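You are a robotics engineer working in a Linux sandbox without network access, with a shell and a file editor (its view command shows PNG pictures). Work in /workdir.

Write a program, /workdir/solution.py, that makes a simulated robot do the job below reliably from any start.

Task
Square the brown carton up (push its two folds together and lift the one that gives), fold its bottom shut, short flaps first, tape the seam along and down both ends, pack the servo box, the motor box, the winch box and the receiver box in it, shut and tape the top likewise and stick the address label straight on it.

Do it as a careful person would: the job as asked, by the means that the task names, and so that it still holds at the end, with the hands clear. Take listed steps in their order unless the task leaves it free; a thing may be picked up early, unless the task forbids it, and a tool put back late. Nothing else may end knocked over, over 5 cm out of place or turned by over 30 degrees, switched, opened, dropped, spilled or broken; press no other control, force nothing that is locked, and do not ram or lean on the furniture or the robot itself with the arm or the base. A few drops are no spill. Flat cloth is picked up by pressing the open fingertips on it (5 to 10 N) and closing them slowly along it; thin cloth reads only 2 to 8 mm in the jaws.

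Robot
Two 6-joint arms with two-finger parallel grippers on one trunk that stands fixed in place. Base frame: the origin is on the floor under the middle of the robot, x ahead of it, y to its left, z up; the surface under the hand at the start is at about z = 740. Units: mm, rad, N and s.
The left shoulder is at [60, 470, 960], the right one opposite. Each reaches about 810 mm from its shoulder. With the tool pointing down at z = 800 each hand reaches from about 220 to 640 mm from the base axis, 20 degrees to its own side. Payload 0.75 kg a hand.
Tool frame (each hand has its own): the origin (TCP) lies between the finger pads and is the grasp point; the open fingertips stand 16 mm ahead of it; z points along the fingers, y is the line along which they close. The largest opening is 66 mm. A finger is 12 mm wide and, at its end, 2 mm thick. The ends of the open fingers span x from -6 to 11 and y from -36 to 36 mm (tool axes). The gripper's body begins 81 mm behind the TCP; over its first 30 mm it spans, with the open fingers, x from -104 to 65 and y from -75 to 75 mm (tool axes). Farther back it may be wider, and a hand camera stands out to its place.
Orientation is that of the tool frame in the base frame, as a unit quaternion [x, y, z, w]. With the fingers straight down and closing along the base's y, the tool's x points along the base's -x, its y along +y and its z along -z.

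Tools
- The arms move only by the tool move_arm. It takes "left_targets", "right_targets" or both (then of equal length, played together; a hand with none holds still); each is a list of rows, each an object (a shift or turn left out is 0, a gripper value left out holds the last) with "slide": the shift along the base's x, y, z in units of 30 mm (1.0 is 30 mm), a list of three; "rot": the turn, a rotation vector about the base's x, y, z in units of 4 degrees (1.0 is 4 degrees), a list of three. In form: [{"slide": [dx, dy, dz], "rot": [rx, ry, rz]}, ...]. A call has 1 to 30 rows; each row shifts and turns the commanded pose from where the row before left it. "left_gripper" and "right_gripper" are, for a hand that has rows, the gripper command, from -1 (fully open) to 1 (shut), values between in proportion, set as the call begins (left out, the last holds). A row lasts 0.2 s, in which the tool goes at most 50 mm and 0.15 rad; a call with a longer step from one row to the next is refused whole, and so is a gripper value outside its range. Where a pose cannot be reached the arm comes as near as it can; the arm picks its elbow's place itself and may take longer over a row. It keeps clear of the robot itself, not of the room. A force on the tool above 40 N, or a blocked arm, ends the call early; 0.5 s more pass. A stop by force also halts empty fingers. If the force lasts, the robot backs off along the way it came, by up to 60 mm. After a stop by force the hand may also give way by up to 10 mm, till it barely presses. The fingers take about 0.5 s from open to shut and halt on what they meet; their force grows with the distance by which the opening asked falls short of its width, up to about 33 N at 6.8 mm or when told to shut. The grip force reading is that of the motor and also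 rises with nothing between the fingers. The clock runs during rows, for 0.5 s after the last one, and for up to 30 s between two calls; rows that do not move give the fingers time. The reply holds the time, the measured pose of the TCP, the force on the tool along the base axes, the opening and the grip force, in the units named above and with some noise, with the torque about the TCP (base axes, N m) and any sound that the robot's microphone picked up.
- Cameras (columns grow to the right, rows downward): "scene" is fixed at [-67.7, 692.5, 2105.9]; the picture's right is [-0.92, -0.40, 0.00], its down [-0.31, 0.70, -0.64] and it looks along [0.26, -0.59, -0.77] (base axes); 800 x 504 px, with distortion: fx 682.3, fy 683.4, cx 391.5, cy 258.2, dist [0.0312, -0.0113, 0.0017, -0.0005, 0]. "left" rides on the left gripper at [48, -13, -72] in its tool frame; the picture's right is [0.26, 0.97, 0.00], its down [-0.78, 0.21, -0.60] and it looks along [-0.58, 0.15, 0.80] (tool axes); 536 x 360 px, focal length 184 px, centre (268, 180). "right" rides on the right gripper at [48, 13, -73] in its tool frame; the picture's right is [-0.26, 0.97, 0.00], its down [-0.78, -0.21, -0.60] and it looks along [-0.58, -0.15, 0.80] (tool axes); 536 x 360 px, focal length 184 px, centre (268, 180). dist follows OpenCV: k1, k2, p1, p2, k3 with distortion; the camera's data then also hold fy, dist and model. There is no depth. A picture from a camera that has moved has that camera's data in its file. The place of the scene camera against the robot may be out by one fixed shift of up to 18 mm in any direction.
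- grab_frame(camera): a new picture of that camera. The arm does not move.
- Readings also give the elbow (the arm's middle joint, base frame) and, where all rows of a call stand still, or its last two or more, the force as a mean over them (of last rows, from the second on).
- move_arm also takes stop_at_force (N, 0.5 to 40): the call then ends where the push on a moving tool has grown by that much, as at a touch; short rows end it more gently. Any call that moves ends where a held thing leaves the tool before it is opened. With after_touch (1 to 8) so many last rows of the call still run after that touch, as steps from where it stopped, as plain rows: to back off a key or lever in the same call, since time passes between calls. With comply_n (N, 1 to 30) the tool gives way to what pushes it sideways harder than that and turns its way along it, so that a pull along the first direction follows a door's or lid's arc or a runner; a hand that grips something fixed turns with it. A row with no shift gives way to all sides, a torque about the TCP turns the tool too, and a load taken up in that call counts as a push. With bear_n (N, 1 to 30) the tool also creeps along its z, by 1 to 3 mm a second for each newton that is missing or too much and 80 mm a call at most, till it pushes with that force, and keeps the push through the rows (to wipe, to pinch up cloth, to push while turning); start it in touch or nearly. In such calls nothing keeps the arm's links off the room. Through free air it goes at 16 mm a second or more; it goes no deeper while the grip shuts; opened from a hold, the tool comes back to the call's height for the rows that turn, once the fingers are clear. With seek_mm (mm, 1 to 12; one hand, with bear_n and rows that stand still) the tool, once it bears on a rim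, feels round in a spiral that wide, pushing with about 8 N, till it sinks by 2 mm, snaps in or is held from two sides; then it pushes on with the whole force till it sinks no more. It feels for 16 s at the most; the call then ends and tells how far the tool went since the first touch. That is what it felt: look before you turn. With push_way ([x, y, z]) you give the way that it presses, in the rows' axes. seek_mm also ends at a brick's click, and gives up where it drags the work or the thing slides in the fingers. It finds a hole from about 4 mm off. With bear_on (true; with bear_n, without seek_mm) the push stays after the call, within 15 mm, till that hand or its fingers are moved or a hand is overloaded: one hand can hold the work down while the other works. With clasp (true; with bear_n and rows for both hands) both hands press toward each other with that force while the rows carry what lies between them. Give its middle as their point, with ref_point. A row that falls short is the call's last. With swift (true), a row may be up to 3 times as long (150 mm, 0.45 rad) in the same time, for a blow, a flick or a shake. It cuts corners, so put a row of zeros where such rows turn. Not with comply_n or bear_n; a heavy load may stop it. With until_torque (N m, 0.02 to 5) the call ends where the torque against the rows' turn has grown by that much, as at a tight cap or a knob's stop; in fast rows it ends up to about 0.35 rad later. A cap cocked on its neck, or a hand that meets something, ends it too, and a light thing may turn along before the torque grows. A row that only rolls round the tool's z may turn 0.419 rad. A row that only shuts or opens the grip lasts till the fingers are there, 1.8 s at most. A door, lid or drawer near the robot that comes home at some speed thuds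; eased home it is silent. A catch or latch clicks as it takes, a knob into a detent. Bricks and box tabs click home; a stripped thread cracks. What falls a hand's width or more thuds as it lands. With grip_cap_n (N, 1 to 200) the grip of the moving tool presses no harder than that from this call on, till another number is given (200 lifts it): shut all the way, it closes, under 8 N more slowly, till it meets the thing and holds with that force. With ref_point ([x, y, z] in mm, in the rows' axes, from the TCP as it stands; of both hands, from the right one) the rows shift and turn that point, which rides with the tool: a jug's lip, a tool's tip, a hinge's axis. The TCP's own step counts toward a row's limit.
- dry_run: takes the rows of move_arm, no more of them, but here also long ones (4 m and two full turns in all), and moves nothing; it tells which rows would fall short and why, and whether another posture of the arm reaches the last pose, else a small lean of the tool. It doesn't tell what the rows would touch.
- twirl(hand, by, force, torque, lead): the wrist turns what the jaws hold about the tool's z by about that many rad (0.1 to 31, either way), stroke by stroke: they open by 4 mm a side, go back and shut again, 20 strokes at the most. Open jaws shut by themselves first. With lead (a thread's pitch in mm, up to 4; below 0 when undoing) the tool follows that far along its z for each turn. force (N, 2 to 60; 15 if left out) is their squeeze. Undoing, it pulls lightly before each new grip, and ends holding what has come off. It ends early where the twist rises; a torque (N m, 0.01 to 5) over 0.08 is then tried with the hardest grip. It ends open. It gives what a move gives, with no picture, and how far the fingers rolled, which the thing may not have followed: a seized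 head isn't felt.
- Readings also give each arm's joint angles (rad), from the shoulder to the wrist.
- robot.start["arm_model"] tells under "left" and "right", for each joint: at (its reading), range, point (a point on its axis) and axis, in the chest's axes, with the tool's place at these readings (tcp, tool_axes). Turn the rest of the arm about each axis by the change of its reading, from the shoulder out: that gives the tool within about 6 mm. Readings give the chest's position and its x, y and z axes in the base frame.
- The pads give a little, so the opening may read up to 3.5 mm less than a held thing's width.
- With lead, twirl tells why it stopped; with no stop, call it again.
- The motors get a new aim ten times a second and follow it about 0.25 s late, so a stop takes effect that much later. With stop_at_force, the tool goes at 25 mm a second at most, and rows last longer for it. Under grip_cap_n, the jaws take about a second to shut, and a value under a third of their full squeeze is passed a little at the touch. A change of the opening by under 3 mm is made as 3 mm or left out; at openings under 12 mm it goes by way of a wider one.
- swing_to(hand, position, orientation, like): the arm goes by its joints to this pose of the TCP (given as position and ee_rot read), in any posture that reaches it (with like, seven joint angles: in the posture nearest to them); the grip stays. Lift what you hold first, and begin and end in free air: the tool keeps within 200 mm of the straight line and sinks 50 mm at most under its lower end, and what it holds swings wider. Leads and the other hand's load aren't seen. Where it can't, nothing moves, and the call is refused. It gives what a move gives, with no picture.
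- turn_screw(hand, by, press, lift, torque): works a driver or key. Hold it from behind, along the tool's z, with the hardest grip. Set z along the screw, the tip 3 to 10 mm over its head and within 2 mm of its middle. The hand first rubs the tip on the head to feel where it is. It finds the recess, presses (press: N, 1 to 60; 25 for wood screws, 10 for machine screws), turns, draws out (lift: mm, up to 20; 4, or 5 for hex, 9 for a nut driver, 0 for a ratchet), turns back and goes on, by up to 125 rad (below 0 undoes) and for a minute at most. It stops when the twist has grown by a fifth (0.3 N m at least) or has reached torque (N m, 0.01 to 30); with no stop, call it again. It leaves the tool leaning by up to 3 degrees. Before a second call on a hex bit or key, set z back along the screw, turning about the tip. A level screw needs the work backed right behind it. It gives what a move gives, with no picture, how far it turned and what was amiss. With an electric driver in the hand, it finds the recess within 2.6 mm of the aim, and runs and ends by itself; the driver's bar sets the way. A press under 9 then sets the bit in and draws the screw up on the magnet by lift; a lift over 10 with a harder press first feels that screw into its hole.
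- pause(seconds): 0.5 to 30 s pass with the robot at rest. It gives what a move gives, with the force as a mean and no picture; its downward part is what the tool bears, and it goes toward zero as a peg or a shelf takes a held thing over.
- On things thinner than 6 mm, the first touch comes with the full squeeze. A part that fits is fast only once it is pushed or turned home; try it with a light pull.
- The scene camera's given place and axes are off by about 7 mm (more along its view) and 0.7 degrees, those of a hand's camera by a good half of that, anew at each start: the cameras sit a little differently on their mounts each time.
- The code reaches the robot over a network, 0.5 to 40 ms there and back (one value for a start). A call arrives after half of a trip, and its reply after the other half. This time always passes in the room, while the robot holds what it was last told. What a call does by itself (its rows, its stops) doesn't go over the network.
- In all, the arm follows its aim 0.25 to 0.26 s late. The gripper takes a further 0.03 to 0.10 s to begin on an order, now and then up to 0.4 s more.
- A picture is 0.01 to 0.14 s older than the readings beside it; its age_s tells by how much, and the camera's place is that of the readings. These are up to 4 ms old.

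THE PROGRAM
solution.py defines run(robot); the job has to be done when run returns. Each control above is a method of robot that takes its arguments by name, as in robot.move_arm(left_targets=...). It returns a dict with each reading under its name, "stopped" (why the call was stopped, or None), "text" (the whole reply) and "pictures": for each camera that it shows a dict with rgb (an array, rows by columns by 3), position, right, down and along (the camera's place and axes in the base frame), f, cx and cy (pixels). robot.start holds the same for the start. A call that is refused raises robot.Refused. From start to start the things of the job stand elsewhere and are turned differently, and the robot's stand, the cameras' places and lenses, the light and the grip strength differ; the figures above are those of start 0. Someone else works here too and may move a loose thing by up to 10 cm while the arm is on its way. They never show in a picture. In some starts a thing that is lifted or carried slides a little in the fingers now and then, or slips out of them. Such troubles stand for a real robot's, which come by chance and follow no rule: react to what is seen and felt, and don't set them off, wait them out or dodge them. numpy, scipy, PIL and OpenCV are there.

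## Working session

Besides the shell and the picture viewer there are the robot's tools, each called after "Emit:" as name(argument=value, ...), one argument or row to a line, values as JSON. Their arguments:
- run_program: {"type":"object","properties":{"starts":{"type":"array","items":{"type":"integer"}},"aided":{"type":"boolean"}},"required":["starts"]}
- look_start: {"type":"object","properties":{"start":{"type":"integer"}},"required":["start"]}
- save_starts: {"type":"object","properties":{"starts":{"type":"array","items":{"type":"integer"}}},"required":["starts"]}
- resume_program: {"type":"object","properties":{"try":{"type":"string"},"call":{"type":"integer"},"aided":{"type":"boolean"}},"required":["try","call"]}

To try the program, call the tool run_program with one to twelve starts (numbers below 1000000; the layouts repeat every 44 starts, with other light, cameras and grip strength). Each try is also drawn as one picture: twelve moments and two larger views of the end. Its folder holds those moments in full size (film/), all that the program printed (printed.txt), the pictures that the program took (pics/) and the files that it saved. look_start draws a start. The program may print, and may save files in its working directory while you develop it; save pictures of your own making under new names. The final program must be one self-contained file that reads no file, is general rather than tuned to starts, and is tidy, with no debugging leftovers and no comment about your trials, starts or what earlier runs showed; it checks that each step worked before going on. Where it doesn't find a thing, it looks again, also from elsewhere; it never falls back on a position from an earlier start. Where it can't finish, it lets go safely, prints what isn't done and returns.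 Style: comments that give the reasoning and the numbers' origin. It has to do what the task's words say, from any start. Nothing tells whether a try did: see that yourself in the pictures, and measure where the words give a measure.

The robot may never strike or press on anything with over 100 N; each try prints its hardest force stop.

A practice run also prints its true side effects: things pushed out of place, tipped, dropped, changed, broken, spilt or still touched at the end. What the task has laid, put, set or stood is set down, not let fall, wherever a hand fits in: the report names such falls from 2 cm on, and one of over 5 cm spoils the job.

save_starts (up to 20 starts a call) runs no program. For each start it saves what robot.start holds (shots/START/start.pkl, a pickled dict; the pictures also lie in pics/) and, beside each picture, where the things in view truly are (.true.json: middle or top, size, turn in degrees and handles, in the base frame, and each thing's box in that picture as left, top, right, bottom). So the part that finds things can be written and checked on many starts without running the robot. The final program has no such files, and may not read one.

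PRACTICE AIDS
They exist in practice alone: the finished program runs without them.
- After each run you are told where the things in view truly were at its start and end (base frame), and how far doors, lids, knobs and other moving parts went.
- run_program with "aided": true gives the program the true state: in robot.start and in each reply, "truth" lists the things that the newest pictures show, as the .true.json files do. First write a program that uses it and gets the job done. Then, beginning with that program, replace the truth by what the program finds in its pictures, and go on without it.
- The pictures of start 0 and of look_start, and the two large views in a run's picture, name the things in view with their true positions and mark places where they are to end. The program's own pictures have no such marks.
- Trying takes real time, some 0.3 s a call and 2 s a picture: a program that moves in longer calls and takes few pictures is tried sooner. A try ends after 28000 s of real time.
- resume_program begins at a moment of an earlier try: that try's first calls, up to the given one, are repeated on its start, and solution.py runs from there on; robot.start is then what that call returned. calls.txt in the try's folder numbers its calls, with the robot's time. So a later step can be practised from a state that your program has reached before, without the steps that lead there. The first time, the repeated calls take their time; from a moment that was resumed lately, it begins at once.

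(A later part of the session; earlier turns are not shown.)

```bash
cd /workdir; for s in 16 19; do python lg.py 103/$s 30 | cut -c1-170; done
```

```text
##### 103_start16
== 38 stage 1
39 crack_carton 21 0; 67 open_carton; 97 tip_up bottom [352,-139]
== 111 stage 2
114 shift_carton [352,-139]; 128 square_up [352,-139]; 128 draw_square [352,-139]; 147 crease_short; 162 fold_shorts; 177 fold_first_long; 195 fold_second_long
210 hold_seam; 223 take_gun
     right room 0 (69, 9, -122) slack 287 q5 -0.7
     right room 0 (63, 9, -122) slack 287 q5 -0.7
244 run_tape
 250 gun slr 184/72%/2.4! [603,-323,936] y145 held[49,-17,-8][-1,8,1] | err[-2,-2,2] y2
>>254 r 255 r 261 r 262 r 263 r 264 r 271 rr 272 r 277 r 278 r 279 snap
289 put_gun_back
 291 gun sr 145/61%/3.1! [217,-46,1178] y-27 held[54,-13,-10][-1,6,6] | err[-1,-5,1] y-17
     right room 0 (75, 60, -88) slack 300 q5 -1.3
 297 gun slr 150/73%/2.7! [422,-430,951] y-25 held[52,-15,-10][0,8,4] | err[-4,0,1] y-1
     right room 0 (76, 59, -85) slack 299 q5 -1.3
 305 gun slr 184/90%/1.4 [417,-406,769] y15 | err[-5,2,0] y-0
308 check_tape
== 325 stage 3
328 slide_shut [371,-106]; 344 lay_down [386,-106]; 379 tip_up top [336,-201]
== 395 stage 4
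 397 servo sr 26/100%/4.1! [287,248,765] y-4 | err[0,0,0] y-0
400 pack_box servo box; 421 pack_box servo box
== 458 stage 5
461 pack_box motor box; 481 pack_box motor box
 512 motor slr 35/94%/2.7 [283,-191,775] y-94 | err[1,2,8] y-0
== 512 stage 6
514 pack_box winch box; 536 pack_box winch box
     right room 6 (-4, 22, 180) slack 188 q5 1.1
== 565 stage 7
568 pack_box receiver box; 588 pack_box receiver box
     right room 6 (176, 8, 180) slack 137 q5 1.6
 617 receiver slr 33/85%/3.2 [289,-191,813] y-94 | err[1,1,14] y1
== 617 stage 8
620 shift_carton [352,-139]; 636 fold_shorts
 649 slr 169/72%/1.7! t[352,-138,794] y51 W89 lt81 rt85 | err[-1,1,2] y1 W1
651 fold_first_long
     left room 3 (-38, 100, -3) slack 208 q5 -1.5
  !!652 fold_first_long: Trouble('the left arm has no room to turn its wrist over') line [368]
Once more, as the left arm has no room to turn its wrist over.
657 fold_shorts
 668 slr 260/70%/1.7! t[341,-135,794] y50 W88 lt54 rt60 | err[-2,0,2] y0 W0
 674 slr 159/67%/1.8! t[342,-133,794] y51 W88 lt81 rt87 | err[-1,2,2] y1 W0
676 fold_first_long
     left room 0 (-39, 100, -3) slack 208 q5 -1.5
  !!677 fold_first_long: Trouble('the left arm has no room to turn its wrist over') line [368]
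Once more, as the left arm has no room to turn its wrist over.
682 shift_carton [352,-139]; 694 fold_shorts
 708 slr 167/73%/1.7! t[356,-139,794] y56 W88 lt82 rt85 | err[-1,1,2] y1 W0
710 fold_first_long
     left room 1 (-34, 100, -3) slack 206 q5 -1.5
  !!711 fold_first_long: Trouble('the left arm has no room to turn its wrist over') line [368]
Once more, as the left arm has no room to turn its wrist over.
 716 s 108/82%/3.6 t[345,-137,794] y54 W89 ft88 lt81 rt83 | err[-5,3,2] y0 W0 ft=-3 lt=54 rt=61
716 fold_first_long
     left room -32 (-45, 90, 88) slack 199 q5 1.3
  !!716 fold_first_long: Trouble('the left hand has no room for its next step') line [368]
Once more, as the left hand has no room for its next step.
 719 s 108/84%/3.6 t[345,-137,794] y55 W89 ft87 lt81 rt83 | err[-5,4,2] y0 W0 rt=61
719 fold_first_long
     left room -32 (-45, 90, 87) slack 199 q5 1.3
  !!719 fold_first_long: Trouble('the left hand has no room for its next step') line [368]
Once more, as the left hand has no room for its next step.
722 fold_first_long
     left room -32 (-45, 90, 87) slack 199 q5 1.3
  !!722 fold_first_long: Trouble('the left hand has no room for its next step') line [368]
Once more, as the left hand has no room for its next step.
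FAILED Abort('too many troubles') 19 min cpu 97
##### 103_start19
== 38 stage 1
 40 sr 268/99%/1.9 l[439,-323,746] y1 W3 | err[-5,0,1] y0 W1
40 crack_carton 21 0; 72 open_carton
 101 slr 313/91%/1.5 l[428,-316,824] y5 W75 | err[-1,-8,-2] y-3 W1
101 tip_up bottom [425,-230]
== 116 stage 2
119 shift_carton [425,-205]; 133 square_up [425,-205]; 133 draw_square [425,-205]; 154 crease_short; 167 shift_carton [425,-205]; 187 fold_shorts; 203 fold_first_long
218 fold_second_long; 234 hold_seam; 248 take_gun
     right room 0 (27, 13, -161) slack 117 q5 -0.8
 256 gun slr 231/81%/1.3 [518,-594,769] y10 | err[-6,-2,0] y-0
 269 gun sr 136/76%/2.8 [522,-607,944] y-19 held[50,-18,-6][0,5,0] | err[-5,-3,0] y-1
269 run_tape
 275 gun slr 166/83%/2.4 [677,-380,934] y134 held[53,-18,-1][0,0,0] | err[1,-6,-1] y0
>>279 r 284 r 285 r 286 r 287 r 298 rr 299 r 304 r 305 rr 306 snap
316 put_gun_back
 318 gun sr 192/76%/2.6 [296,-99,1184] y-29 held[58,-15,3][0,-1,4] | err[5,0,4] y3
     right room 0 (66, 58, -90) slack 158 q5 -1.5
 325 gun sr 173/64%/2.5! [525,-610,952] y-25 held[56,-17,-1][1,0,2] | err[-6,-1,-1] y-1
     right room 0 (68, 57, -87) slack 154 q5 -1.5
 335 gun slr 229/82%/1.3 [524,-592,769] y10 | err[-6,-2,0] y-1
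337 check_tape
== 349 stage 3
352 slide_shut [480,-212]; 370 lay_down [495,-212]; 409 tip_up top [430,-360]
== 426 stage 4
 427 servo s 19/100%/4.8! [398,114,765] y-6 | err[3,0,0] y-1
 430 servo sr 47/96%/2.7 [399,114,765] y-6 | err[5,1,0] y-1
430 pack_box servo box
 435 servo sr 72/96%/1.9 [399,116,765] y-6 | err[5,3,0] y-1
     right room 4 (-6, 32, 0) slack 257 q5 0.7
== 465 stage 5
 466 motor s 21/100%/4.8! [388,14,769] y-7 | err[4,-1,0] y-2
469 pack_box motor box
     right room 4 (174, 32, 0) slack 108 q5 1.9
== 500 stage 6
 501 winch s 20/100%/5.1! [492,104,767] y-7 | err[4,-1,0] y-2
 504 winch sr 49/92%/2.9 [493,104,767] y-7 | err[6,-1,0] y-2
504 pack_box winch box; 530 pack_box winch box
     right room 6 (-6, 32, 0) slack 240 q5 0.8
 562 winch slr 37/100%/2.9 [478,-368,802] y-97 | err[-4,-1,5] y-1
== 562 stage 7
564 pack_box receiver box
     right room 6 (174, 32, 0) slack 97 q5 2.0
== 594 stage 8
597 shift_carton [425,-205]; 614 fold_shorts
 630 slr 148/65%/2.0! t[424,-207,794] y50 W90 lt80 rt85 | err[-1,-1,2] y0 W0
632 fold_first_long
 647 slr 331/70%/1.8! t[419,-202,794] y49 W90 ft64 lt81 rt86 | err[0,0,2] y-1 W0 lt=88
 647 hunt slr 322/71%/1.4! t[419,-202,794] y49 W90 ft64 lt81 rt86 | err[-1,0,2] y-1 W0 lt=88 0s
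650 fold_second_long; 663 hold_seam; 679 take_gun
     right room 0 (10, 20, 180) slack 114 q5 -0.5
 684 gun sr 235/87%/1.4 [524,-593,769] y10 | err[-6,-2,0] y-1
 694 gun sr 136/75%/2.8! [526,-604,945] y-20 held[50,-18,-6][0,6,0] | err[-6,-3,0] y-2
694 run_tape
 699 gun slr 134/94%/2.4 [686,-378,855] y142 held[50,-18,-5][0,5,0] | err[1,-6,0] y-1
>>702 r 703 rsnaprr 708 r 709 r 710 r 711 r 722 rr 723 r 732 r 733 r 734 snaprsnap
746 put_gun_back
 748 gun sr 170/75%/2.6 [308,-90,1098] y-28 held[56,-17,-1][0,3,3] | err[6,2,4] y3
     right room 0 (71, 58, -86) slack 145 q5 -1.6
 756 gun slr 160/68%/2.7! [525,-609,949] y-24 held[56,-17,-2][0,3,2] | err[-5,-2,-1] y-1
     right room 0 (70, 58, -86) slack 147 q5 -1.5
 767 gun slr 216/83%/1.4 [525,-594,769] y10 | err[-5,-2,0] y-0
770 check_tape
== 785 stage 9
790 take_label
 800 feeder sl 204/98%/2.7 [624,28,815] y0 | err[10,-2,0] y0
811 stick_label
 821 loose rs 116/98%/2.1 [441,-143,949] y-37 held[5,0,2] | err[-34,24,37] y0
840 press_on
The label lies 3 mm from the middle of its flap and 0 degrees from straight.
DONE 23 min cpu 91
```

```bash
cd /workdir; ls; wc -l src/*
```

```text
am.pkl
am.py
am2.pkl
am2.py
am3.py
build.sh
cl.py
dev.sh
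ed.py
g1.py
g2.py
g3.py
lay.py
lg.py
m5.py
m7.py
mk.sh
mock.py
mont.py
offs.pkl
old
pics
poses.pkl
runs
short.sh
shots
solution.py
src
start0
survey.pkl
t1.py
t10.py
t11.py
t12.py
t13.py
t14.py
t15.py
t16.py
t17.py
t18.py
t19.py
t2.py
t3.py
t4.py
t5.py
t6.py
t7.py
t8.py
t9.py
v
vw.py
zoom.py
      0 src/__pycache__
     34 src/dv.py
      6 src/head.txt
    178 src/lib.py
    190 src/p1_geom.py
    221 src/p2_arm.py
    135 src/p3_room.py
    188 src/p4_plan.py
    333 src/p5_eye.py
    196 src/p6_things.py
    273 src/p7_know.py
    945 src/p8_steps.py
    152 src/p9_run.py
     19 src/vis0.py
   2870 total
```

```bash
cd /workdir; cat src/p8_steps.py | sed -n 1,520p
```

```text
# ---------------------------------------------------------------- places for the work

TURNING_YAW = 10 * RAD       # its ends then point at the two hands
WORK_YAW = 52 * RAD          # the left hand can then hold the carton while the gun goes down either end
PACKING_YAW = 85 * RAD


def work_place(job):
    """Where the carton is shut: as near to the left arm as board and feeder allow.

    It keeps about as far from the table's edge as the board does, 30 mm from the robot's stand, and
    with its flaps within the right arm's reach. The hand must fit beside the gun.
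    """
    room, (x, y, _) = Blocks(job.room(without=GOODS)), job.home['board'].p
    x = np.clip(x + 5, 352, 425)
    for y in np.arange(min(y - 200, max(-140, job.home['tape gun'].p[1] + 270)), -400, -5):
        K = Carton.standing((x, y), WORK_YAW, 'bottom').rim
        outline = [(*K([u * 124, v * 87, 0])[:2], z, 0) for u in (-1, 0, 1) for v in (-1, 0, 1) for z in (TABLE + 5, TABLE + 70)]
        if room.clearance(np.array(outline)) > 22:
            return vec(x, y)
    raise Trouble('there is no free place for the carton')


def tipping_place(job):
    """Unsquared, the carton is 300 mm long."""
    x, y = work_place(job)
    return vec(x, min(y, job.places['board'].p[1] - 290))


def turning_place(job):
    """With its ends toward the two arms, the carton keeps 40 mm from the board and leaves the hand room by the gun."""
    return vec(job.home['board'].p[0] + 40, min(job.places['board'].p[1] - 272, max(-115, job.places['tape gun'].p[1] + 300)))


def packing_place(job):
    """Side on and well to the right of the board, so that a box can be put down between the two."""
    return vec(min(job.home['board'].p[0] + 5, 430), max(job.places['tape gun'].p[1] + 205, min(job.places['board'].p[1] - 420, -255)))


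# ---------------------------------------------------------------- squaring the carton up

def under_fold(angle, lead, below):
    """A finger's place (y, z) under the right fold, which turns about the front wall's edge."""
    return -LONG / 2 + lead - WIDE * np.cos(angle * RAD), WIDE * np.sin(angle * RAD) - below


def stand_at_folds(job, plans, places, enough):
    """Brings a hand over each fold, at the best of these places along them, and lets the left one down.

    Its fingertips stand on the table, or the carton would slip under them.
    """
    both = max(possible(plans, places), key=lambda both: min(enough, both[0].room, both[1].room))
    stop, path = job.confirm('carton', *map(job.enter, both))
    job.body.go(job.left, stop[1], step=10, within=2)
    return job.touch(job.left), path


@patient
def crack_carton(job, force, skew):
    """Pushes the flat carton's folds together and lifts the right one till the walls have given.

    The push opens it only by the 3 mm that its line lies above the lower creases. So the fingers
    stand upright, where they meet both layers, and rock through that. The right ones lean along
    the fold, so that one corner of them leads.
    """
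    body, left, right = job.body, job.left, job.right
    C = job.carton.pose
    way = C.R[:, 1]
    body.hands({left: 0, right: 0})
    # Angle of the walls, lean of the tool and push in N.
    steps = ((1.2, -2, force), (7, 6, force), (16, 8, 0.6 * force), (29, 8, 6), (42, 8, 2), (55, 8, 2))
    ajar = job.carton.shear / RAD - 2
    risen = Carton(C, 52 * RAD).blocks()

    def plans(x):
        stops = [[placed(TIP, R, C([x, y, z])) for y, z in ((136, 35), (135, 5), (124, 5))]
                 for R in leans((-60, -75, -90), (12, 18, 24), (0, 150, 180, 210), C.R)]
        pushes = [[placed(TIP, C.R @ rx((across + skew) * RAD) @ ry(along * RAD) @ DOWN @ rz(roll),
                          C([np.clip(x, -34, 34), y, z]))
                   for across, (y, z) in [(-2, (-306, 30)), (-2, (-305, 5))]
                   + [(across, under_fold(max(a, ajar), 4, 1.5 + a / 6)) for a, across, _ in steps]]
                  for along in (-15, 15) for roll in (0, np.pi)]
        return job.plan(left, stops, job.room() + risen), job.plan(right, pushes)

    stop, path = stand_at_folds(job, plans, (-34, 0, -64, 34), 8)
    # Landed on the fold, the left fingers would hold it shut. So they come from the side, and push the carton
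    # on till it is 45 mm from the board.
    spare = Blocks([job.block('board')]).clearance(np.array([[*stop(TIP), 0]])) + C.local(stop(TIP))[1] - 124
    body.push(left, [stop.shifted(way * (128 - np.clip(45 - spare, 5, 30) - C.local(stop(TIP))[1]))], step=2.5,
              bear_n=3, push_way=[0, 0, -1])
    stop = job.touch(left)
    slid = Pose(way * min(0, C.local(stop(TIP))[1] - 128))
    job.carton = job.carton.moved(slid)
    path, = job.confirm('carton', Plan(right, [slid @ pose for pose in path], None, 0))
    body.go(right, *path[:2], step=10, within=2)
    lift = Z * (job.touch(right).p[2] - path[1].p[2] + 5)
    pushes = [right.braced(pose.shifted(lift), way * s[2]) for pose, s in zip(path[2:], steps)]
    # The left arm is not led, and soon left alone: stretched out, it would read its own friction as a force of 25 N.
    body.move({left: [left.braced(stop, -way * s[2], standing=True) for s in steps[:3]], right: pushes[:3]},
              press=body.arms, unled=[left], step=4)
    body.move({right: pushes[3:]}, press=[right], step=5)
    body.go(right, *[pose.shifted(-way * 4) for pose in path[6:3:-1]], path[1].shifted(Z * 25), path[0].shifted(Z * 40), step=10)
    retreat(body, left, way * 14 + Z * 4, -90 * stop.R[:, 2])
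    job.carton = job.carton.sheared(12 * RAD)


@patient
def open_carton(job):
    """Lifts the right fold of the cracked carton up and over, well past square."""
    body, left, right = job.body, job.left, job.right
    C, shear = job.carton.pose, job.carton.shear / RAD
    body.hands({left: 0, right: OPEN})
    first = under_fold(shear, -16, min(10, 3 * shear - 4))
    rise = [under_fold(a, 14, min(14, a)) for a in np.linspace(shear, 70, 7)]
    # Creases spring back to 0.4 of their largest fold. On the way over, the carton is slid to the
    # right, to keep its left wall off the goods.
    over = [under_fold(a, slid - CARD / np.sin(a * RAD) + 18 / np.tan(a * RAD), below)
            for a, slid, below in ((90, 11, 14), (98, 8, 15), (108, 5, 16), (134, -35, 10),
                                   (120, -35, 18), (105, -35, 16), (92, -35, 12), (90, -36, 2))]
    risen = Carton(C, 88 * RAD).blocks()

    def plans(x):
        stops = [[placed(TIP, R, C([x, y, z])) for y, z in ((134, 35), (130, 7))]
                 for R in leans((-75, -90, -105), (30, 35, 42), (30, 120, 150, 180, 210), C.R)]
        pushes = [[placed(TIP - Y * OPEN / 2 * np.sign(R[1, 1]), R, C([np.clip(x, -34, 34), y, z]))
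                   for y, z in [np.add(first, (-3, 35)), first] + rise + over]
                  for R in (C.R @ rx(20 * RAD) @ ry(along * RAD) @ DOWN @ rz(roll)
                            for along in (0, -15, 15, -28) for roll in (0, np.pi))]
        return job.plan(left, stops, job.room() + risen), job.plan(right, pushes)

    stop, path = stand_at_folds(job, plans, (-34, 0, 34, -64, 64, -74), 10)
    body.go(right, path[1], step=10, within=2)
    body.push(right, path[2:10], step=6)
    # The other finger now presses on top, so that the table's friction can take the left hand's place.
    job.touch(right)
    job.bear(right, 16)
    retreat(body, left, -50 * stop.R[:, 2], C.R @ vec(0, 120, 130))
    body.push(right, path[10:12], step=7, bear_n=10, push_way=[0, 0, -1])
    body.push(right, path[12:13], step=7)
    body.push(right, path[13:15], step=7)
    body.push(right, path[15:], step=3)
    job.lift_off(right, C.R @ vec(0, -14, -20))
    retreat(body, right, Z * 60)
    job.carton = job.carton.sheared(77 * RAD).moved(Pose(-52 * C.R[:, 1]))


def tumbled(carton, edge, away, place, yaw, steps):
    """The carton as it tips `away` over an edge on the table, while it is dragged to a place and yaw.

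    A step is the angle that it has tipped by, the part of the drag that is done, and the edge's height.
    """
    def moved(shift, angle, part, lift=0):
        R = rz(part * carton.swing_to(yaw)) @ turn(np.cross(Z, away) * angle * RAD)
        return carton.moved(placed(edge, R, edge + part * shift + Z * lift))

    shift = np.r_[place - moved(0, 90, 1).middle[:2], 0]
    return [moved(shift, *step) for step in steps]


def pinch_flaps(job, *arms):
    """A flap between the shut jaws reads 2 mm."""
    job.body.hands({arm: 0 for arm in arms})
    if min(arm.width for arm in arms) < 1:
        raise Trouble('a flap is not in the jaws')


def leave_flaps(job, *arms):
    job.body.hands({arm: 50 for arm in arms})
    for arm in arms:
        retreat(job.body, arm, -70 * arm.pose.R[:, 2])


@patient
def tip_up(job, end, place, yaw):
    """Takes the lying carton by the upper flap of that end, and stands it on the other end."""
    body, right = job.body, job.right
    carton = job.carton
    away = carton.pose.R[:, 0] * (1 if end == 'bottom' else -1)
    low = Pose(vec(*carton.middle[:2], TABLE), frame(Z, x=away))
    edge = low([HIGH / 2 + (FLAP if end == 'bottom' else CARD), 0, 0])
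    # At about 55 degrees the edge is right under the hand and would jam if it dragged, so there it is lifted.
    way = tumbled(carton, edge, low.R[:, 0], place, yaw,
                  ((25, 0.05), (38, 0.3, 6), (50, 0.75, 14), (55, 1, 14), (58, 1, 2), (70, 1, 1), (80, 1), (90, 1)))
    # The flap is taken in line with the carton's weight. It is bent up, as the hand cannot lie level.
    crease = low @ Pose((-HIGH / 2, 0, WIDE * np.sin(carton.shear) + CARD / 2))
    paths = []
    for R in leans((0, 15, 30, 45, -15, -30), [90], (90, 270)):
        grip = Pose((-60, 0, 0), R)
        first = crease @ Pose(R=ry(27 * RAD)) @ grip
        paths.append([(first @ Pose((0, 0, -50))).shifted(-Z * 14), first.shifted(-Z * 14), first]
                     + [step.pose @ carton.pose.inv() @ crease @ grip for step in way])
    body.hands({right: 60})
    path, = job.confirm('carton', job.reach(right, paths))
    body.go(right, path[1], step=10, within=2)
    body.go(right, path[2], step=4, grips={right: 0}, rest=2)
    pinch_flaps(job, right)
    job.carton = Carton.standing(place, way[-1].yaw, end, job.carton.shear, carton.folds)
    body.carry(right, path[3:], within=None, step=12)
    leave_flaps(job, right)


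def sliding(carton, place, yaw, shear):
    """The standing carton on its way to a place, yaw and shear."""
    middle, shift = carton.middle, np.r_[place - carton.middle[:2], 0]
    return [carton.sheared(carton.shear + t * (shear - carton.shear))
            .moved(placed(middle, rz(t * carton.swing_to(yaw)), middle + t * shift)) for t in (0, 0.33, 0.67, 1)]


def flap_paths(way, flap, spot, skews, bends=(0,)):
    """A hand's ways on to a spot of an upright flap, which it may bend outward, and on with the cartons of `way`."""
    paths = []
    for bent, skew, face in product(bends, skews, (Z, -Z)):
        grip = Pose((*spot, 0), frame(rz(skew * RAD) @ -X, y=face))
        poses = [carton.folded({flap: -bent * RAD} if bent else {}).plate(flap) @ grip for carton in way]
        over = Pose(way[0].plate(flap)(grip.p), poses[0].R)
        paths.append([over @ Pose((0, 0, spot[0] - FLAP - 32)), over] + poses)
    return paths


@patient
def draw_square(job, place, yaw):
    """Each hand pinches a short flap toward a blunt corner; they draw the carton to its place, and a little past square.

    The right hand then bends its flap in and keeps hold of it.
    """
    body, way = job.body, sliding(job.carton, place, yaw, 95 * RAD)
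    near, far = job.carton.upper_flaps[:2]
    way += [way[-1].folded({far: a * RAD}) for a in (20, 40)]
    body.hands({job.left: OPEN, job.right: 50})
    # The right hand passes between the long flaps only with its camera on the near side. The left cannot reach that far upright.
    right, left = job.confirm('carton', job.reach(job.right, flap_paths(way, far, (68, -30), (10, 4))[::2]),
                              job.reach(job.left, flap_paths(way[:4], near, (48, -46), (0, -12, 12), (22, 33, 44))))
    body.go(job.right, right[1], step=12, within=2.5)
    body.go(job.left, left[1], step=12, within=3)
    body.move({job.left: left[2:3], job.right: right[2:3]}, step=7, grips=dict.fromkeys(body.arms, 0), rest=2)
    pinch_flaps(job, *body.arms)
    job.carton = way[3]
    body.move({job.left: left[3:], job.right: right[3:6]}, step=6)
    body.move({job.left: left[-1:], job.right: right[5:]}, step=7)
    # The left flap keeps half of the bend that it was taken with.
    job.carton = way[-1].folded({near: np.arcsin(job.carton.plate(near).R[:, 2] @ left[-1].R[:, 2]) / -2})
    leave_flaps(job, job.left)
    return right[-2]


@patient
def crease_short(job):
    """The left hand pushes its short flap right in, in line with the right hand's hold.

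    The push would let the walls swing back, so the fingertips also rub the flap the other way.
    """
    K, flap = job.carton.rim, job.carton.upper_flaps[0]
    job.body.hands({job.left: 0})
    push, = job.confirm('carton', short_push(job, K.local(job.right.pose.p)[1], 24))
    job.body.push(job.left, push[1:], step=7)
    leave_short(job)
    job.carton = job.carton.folded({flap: 35 * RAD})


def square_up(job, place, yaw):
    """The carton would spring back at the next touch. Short flaps that lean in between the long ones keep it square."""
    eased = draw_square(job, place, yaw)
    job.find('carton', [job.left])
    crease_short(job)
    job.body.go(job.right, eased, step=7)
    leave_flaps(job, job.right)
    job.carton = job.carton.folded({job.carton.upper_flaps[1]: 25 * RAD})


@patient
def shift_carton(job, place, yaw):
    """Slides the open, standing carton to a place, by a flap."""
    carton, right = job.carton, job.right
    # The flap has about 3 degrees of play in the jaws.
    way = sliding(carton, place, yaw + np.clip(carton.swing_to(yaw), -3 * RAD, 3 * RAD), carton.shear)
    job.body.hands({right: 44})
    path, = job.confirm('carton', job.reach(right, [path for flap in carton.upper_flaps if carton.fold(flap) < 35
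                                                    for path in flap_paths(way, flap, (60, 0), (0, -20, 20, -40, 40))]))
    job.body.go(right, path[1], step=12, within=2)
    pinch_flaps(job, right)
    job.carton = way[-1]
    job.body.carry(right, path[3:], step=12)
    leave_flaps(job, right)


# ---------------------------------------------------------------- folding an end shut

def on_short(side, angle, reach, along, off=3.0):
    """A point `off` outside a short flap that is folded by `angle`, in the rim's frame."""
    c, s = np.cos(angle * RAD), np.sin(angle * RAD)
    return vec(side * (LONG / 2 - reach * s + off * c), along, -CARD + reach * c + off * s)


def on_long(side, angle, reach, along, off=3.0):
    c, s = np.cos(angle * RAD), np.sin(angle * RAD)
    return vec(along, side * (WIDE / 2 - reach * s + off * c), reach * c + off * s)


def folding(job, flap):
    """A flap's angles, from where it is to right in."""
    return np.linspace(min(job.carton.fold(flap), 60), 91, 7)


def short_push(job, line, drift=0):
    """Brings the left hand before the short flap on its side, to push it in along a line of the rim's frame."""
    K, shorts = job.carton.rim, job.carton.upper_flaps[:2]
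    angles = folding(job, shorts[0])
    points = [on_short(-1, angles[0], 64, line, 45)] + [on_short(-1, a, 64 - a / 7, line + drift * min(1, k / 4))
                                                        for k, a in enumerate(angles)]
    return job.reach(job.left, [[placed(TIP, R, K(point)) for point in points]
                                for R in leans((0, -12, -25), (45, 55, 65, 72), (0, 90, 180, 270), K.R)],
                     job.room() + job.carton.blocks(shorts))


def leave_short(job):
    K = job.carton.rim
    retreat(job.body, job.left, K.R @ vec(-15, 0, 20), K.R @ vec(-90, 0, 40), step=14)


@patient
def fold_shorts(job):
    """Pushes the short flaps against each other, and leaves the right jaws as a wedge between their edges.

    Every flap springs back when let go, and the carton slides at a touch. So each push has a
    counter-push, and each flap is held till the next one lies on it.
    """
    body, left, right = job.body, job.left, job.right
    shorts = job.carton.upper_flaps[:2]
    angles = folding(job, shorts[1])
    body.hands({left: 0, right: OPEN})
    line = -9      # as far from the first long flap as the hand's camera allows

    def pose(point, finger=0, tilt=0):
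        K = job.carton.rim
        return placed(TIP - Y * finger, K.R @ rx(tilt * RAD) @ frame(-Z, x=-Y), K(point))

    paths = [[pose(on_short(1, a, reach, line, off), 34, tilt * max(0, 1 - a / 60))
              for a, reach, off in [(angles[0], 110, 30), (angles[0], 68, 30)] + [(a, 68 + a / 15, 3) for a in angles]]
             for tilt in (0, 15, 25)]
    wedge, push = job.confirm('carton', job.reach(right, paths), short_push(job, line))
    body.go(right, wedge[1], step=12, within=2)
    body.move({left: push[1:], right: wedge[2:]}, step=7)
    job.carton = job.carton.folded({flap: np.pi / 2 for flap in shorts})
    # The weaker flap has given first, and the carton has slid that way.
    match = job.track('carton', job.glance('carton'))
    x, _, z = job.carton.rim.local(left.pose(TIP))
    if match.refuted or not -100 < x < -40 or z > 16:
        raise Trouble('the carton has slid from under the fingers')
    body.go(right, *[pose((x, line, z)) for x, z in ((2, -6), (0, -15), (0, -23))], step=5)
    leave_short(job)


@patient
def fold_first_long(job):
    """A push would only slide the carton, so the left hand takes the flap by its end, turns it in and keeps hold."""
    body, left, right = job.body, job.left, job.right
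    flap = job.carton.upper_flaps[2]
    way = sliding(job.carton, work_place(job), WORK_YAW, job.carton.shear)
    # From 38 degrees on it holds the short flaps, and the carton is drawn back to its place. At 68 the lower finger meets them.
    steps = [carton.rim @ Pose((0, WIDE / 2, 0), rx(max(a, carton.fold(flap)) * RAD))
             for carton, a in zip(way[:1] * 2 + way + way[-1:], (-30, 19, 38, 48, 58, 68, 38))]
    paths = []
    for slant, face in product((0, 12, 24, 36, -10), (Y, -Y)):
        grip = Pose((8 - LONG / 2, 0, 68), ry(slant * RAD) @ frame(X, y=face))
        paths.append([steps[0] @ grip @ Pose((0, 0, -48))] + [step @ grip for step in steps])
    body.hands({left: 36})
    path, = job.confirm('carton', job.reach(left, paths))
    body.go(left, path[1], step=8, within=2)
    pinch_flaps(job, left)
    body.push(left, path[2:4], step=7)
    if right.pose.p[2] < steps[0].p[2] + 20:
        body.go(right, right.pose.shifted(Z * 140), step=15, grips={right: 56})
    body.push(left, path[4:-1], step=7)
    job.carton = way[-1].folded({flap: 65 * RAD})
    return path[-1]


@patient
def fold_second_long(job):
    """The upper right finger folds the last flap and stays on it; the lower one backs the wall."""
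    body, right = job.body, job.right
    K, flap = job.carton.rim, job.carton.upper_flaps[3]
    angles, paths = folding(job, flap), []
    for R in leans((90, 105, 120), (35, 45), (90, 270), K.R):
        across = R[:, 1] * np.sign(R[2, 1]) * OPEN
        last = across @ K.R[:, 1] - CARD
        points = [on_long(-1, angles[0], 66, -45, 35)] + [on_long(-1, a, np.interp(a, (0, 91), (70, last)), -45) for a in angles]
        paths.append([placed(TIP, R, K(point) - across / 2) for point in points])
    body.hands({right: OPEN})
    path, = job.confirm('carton', job.reach(right, paths, job.room() + job.carton.blocks([flap])))
    body.push(right, path[1:5], step=7)
    body.push(right, path[5:], step=7)
    job.bear(right, 14)
    job.carton = job.carton.folded({flap: np.pi / 2})


@patient
def hold_seam(job):
    """One left finger folds the first long flap right down; the other lands on the second one."""
    body, left, right = job.body, job.left, job.right
    K, flap = job.carton.rim, job.carton.upper_flaps[2]
    angles, paths = folding(job, flap), []
    for R in leans((0, -12, -24), (35, 45, 55, 65), (0, 180), K.R):
        across = R[:, 1] * np.sign(R[:, 1] @ K.R[:, 1]) * 62
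        x = -97 + across @ K.R[:, 0]
        points = [on_long(1, angles[0], 66, x, 24)] + [on_long(1, a, np.interp(a, (30, 91), (68, 56)), x, 5) for a in angles]
        paths.append([placed(TIP, R, K(point) - across / 2) for point in points])
    body.hands({left: 60})
    hold, = job.confirm('carton', job.reach(left, paths, job.room() + job.carton.blocks([flap])))
    body.push(left, hold[1:], step=7)
    job.bear(left, 19)
    if right.bearing:
        job.lift_off(right, K.R[:, 1] * -14)
        retreat(body, right, K.R @ vec(30, -40, 80))
    job.carton = job.carton.folded({flap: np.pi / 2})


def fold_shut(job):
    """Short flaps first, then the long ones; the left hand stays on the seam."""
    def check(free, *least):
        job.find('carton', [free])
        if any(job.carton.fold(flap) < angle for flap, angle in zip(job.carton.upper_flaps[2:], least)):
            raise Trouble('a flap has not stayed down')

    first, second = job.carton.upper_flaps[2:]
    if max(job.carton.fold(first), job.carton.fold(second)) < 22:
        fold_shorts(job)
    if min(job.carton.fold(first), job.carton.fold(second)) < 80:
        eased = fold_first_long(job)
        check(job.right, 45)
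        fold_second_long(job)
        job.body.go(job.left, eased, step=7)
        leave_flaps(job, job.left)
        job.carton = job.carton.folded({first: 36 * RAD})
        check(job.left, 20, 75)
    hold_seam(job)
    check(job.right, 80, 80)


# ---------------------------------------------------------------- taping

ROLLER = vec(141.5, -50.5, 0)
GUN_BALLS = np.array([(x, -18, 0, 22) for x in (-135, -100, -65, -30)]
                     + [(40, 7, 0, 58), (100, -40, 0, 30), (135, -45, 0, 28)], float)
SLANT = 12
END, TOP = LONG / 2 + CARD + 12, 14.5      # where the roller's middle is when it touches an end wall or the top


def gun_grip(slant, cant=0):
    """At the root of the handle, next to the gun's weight. The fingers meet its lower edges, and it swivels about these.

    With the fingers slanted away from the roller, the wrist stays well bent along the seam.
    """
    return placed((2, 0, 12), rx(cant * RAD) @ ry(slant * RAD) @ DOWN @ rz(np.pi), (-47.5, -18.7, -14))


def gun_way(job, gun, held):
    """The ways up with the lying gun and down again; `held` is the hand's pose on the gun in the air.

    Lifted flat, the gun would swivel in the jaws under its weight. So it is first rolled on to its
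    edge, with its nose on the table, which also sets the slant. The wrist is already turned over as
    for taping; it reaches the handle only with the fingers pointing forward.
    """
    right, nose = job.right, ROLLER - (0, 12, 26)
    room, loaded = Blocks(job.carton.blocks() + [job.wall]), right.holding(GUN_BALLS, held.inv())
    for aside, cant, slant, yaw, drag in product((25, 65, 105), (0, 4, 8, 12), (-12, -20, -5), (-25, -40), (0, 70, 140)):
        grip = gun @ gun_grip(slant, cant)
        way = [grip @ Pose((0, 0, -60)), grip]
        for roll, moved, slanted in ((cant, 0, 0), (20, 0.3, 0.1), (35, 0.7, 0.5), (46, 1, 1), (58, 1, 1)):
            R = rz(moved * (yaw * RAD - gun.yaw)) @ gun.R @ ry(4 * moved * RAD) @ rx(roll * RAD)
            hand = gun_grip(slant).toward(held, slanted)
            at = vec(*grip.p[:2], TABLE + 3) + moved * vec(-drag, aside, 0) + Z * (R @ (hand.p - nose))[2]
            way.append(Pose(at, R @ hand.R))
        way.append(way[-1].shifted(Z * 130))
        track = right.traced(right.inverse(way[0])[1], between(way))
        if (track and min(map(joint_room, track)) > 0.12 and max(q[4] for q in track) < -0.4 and min(map(right.slack, way)) > 18
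                and min(room.clearance(loaded.balls(q)) for q in track[3:]) > -job.leeway):
            return Plan(right, way, track[0], 0), Plan(right, way[::-1], track[-1], 0)
    raise Trouble('the right hand does not reach the tape gun')


def gun_at(job, place):
    return max(np.divide(job.pose('tape gun').gap(place), (25, 15 * RAD))) < 1


@patient
def take_gun(job):
    body, right, gun = job.body, job.right, job.pose('tape gun')
    body.hands({right: OPEN})
    path, = job.confirm('tape gun', job.enter(gun_way(job, gun, gun_grip(SLANT))[0]))
    body.go(right, path[1], step=10, within=2, grips={right: 56})
    body.go(right, path[2], step=3, grips={right: 0}, rest=3)
    if not 17 < right.width < 27:
        raise Trouble('the tape gun is not in the jaws')
    # Its place stays the same from strip to strip, unless someone has moved it.
    job.origin.setdefault('tape gun', job.home['tape gun'] if gun_at(job, job.home['tape gun']) else job.pose('tape gun'))
    job.take('tape gun', right, GUN_BALLS, gun_grip(SLANT).inv())
    body.carry(right, path[3:-1], step=7)
    body.carry(right, path[-1:], step=12)
    job.track('tape gun', job.glance('tape gun'), 10)


def put_gun_back(job):
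    """Sets the gun down the way that it was taken up. It may have slid in the jaws, so it is looked at on the way."""
    body, right, place = job.body, job.right, job.origin['tape gun']
    for _ in range(2):
        job.track('tape gun', job.glance('tape gun'), 10)
        path = job.enter(gun_way(job, place, job.held['tape gun'][1].inv())[1]).path
    body.carry(right, path[1:2], step=10)
    body.push(right, path[2:-2], step=7)
    body.go(right, path[-2], step=2, grips={right: 40}, rest=2)
    job.leave('tape gun', place)
    body.go(right, path[-1].shifted(Z * 30), step=12, grips={right: 56})


def return_gun(job):
    take_gun(job)
    put_gun_back(job)
```

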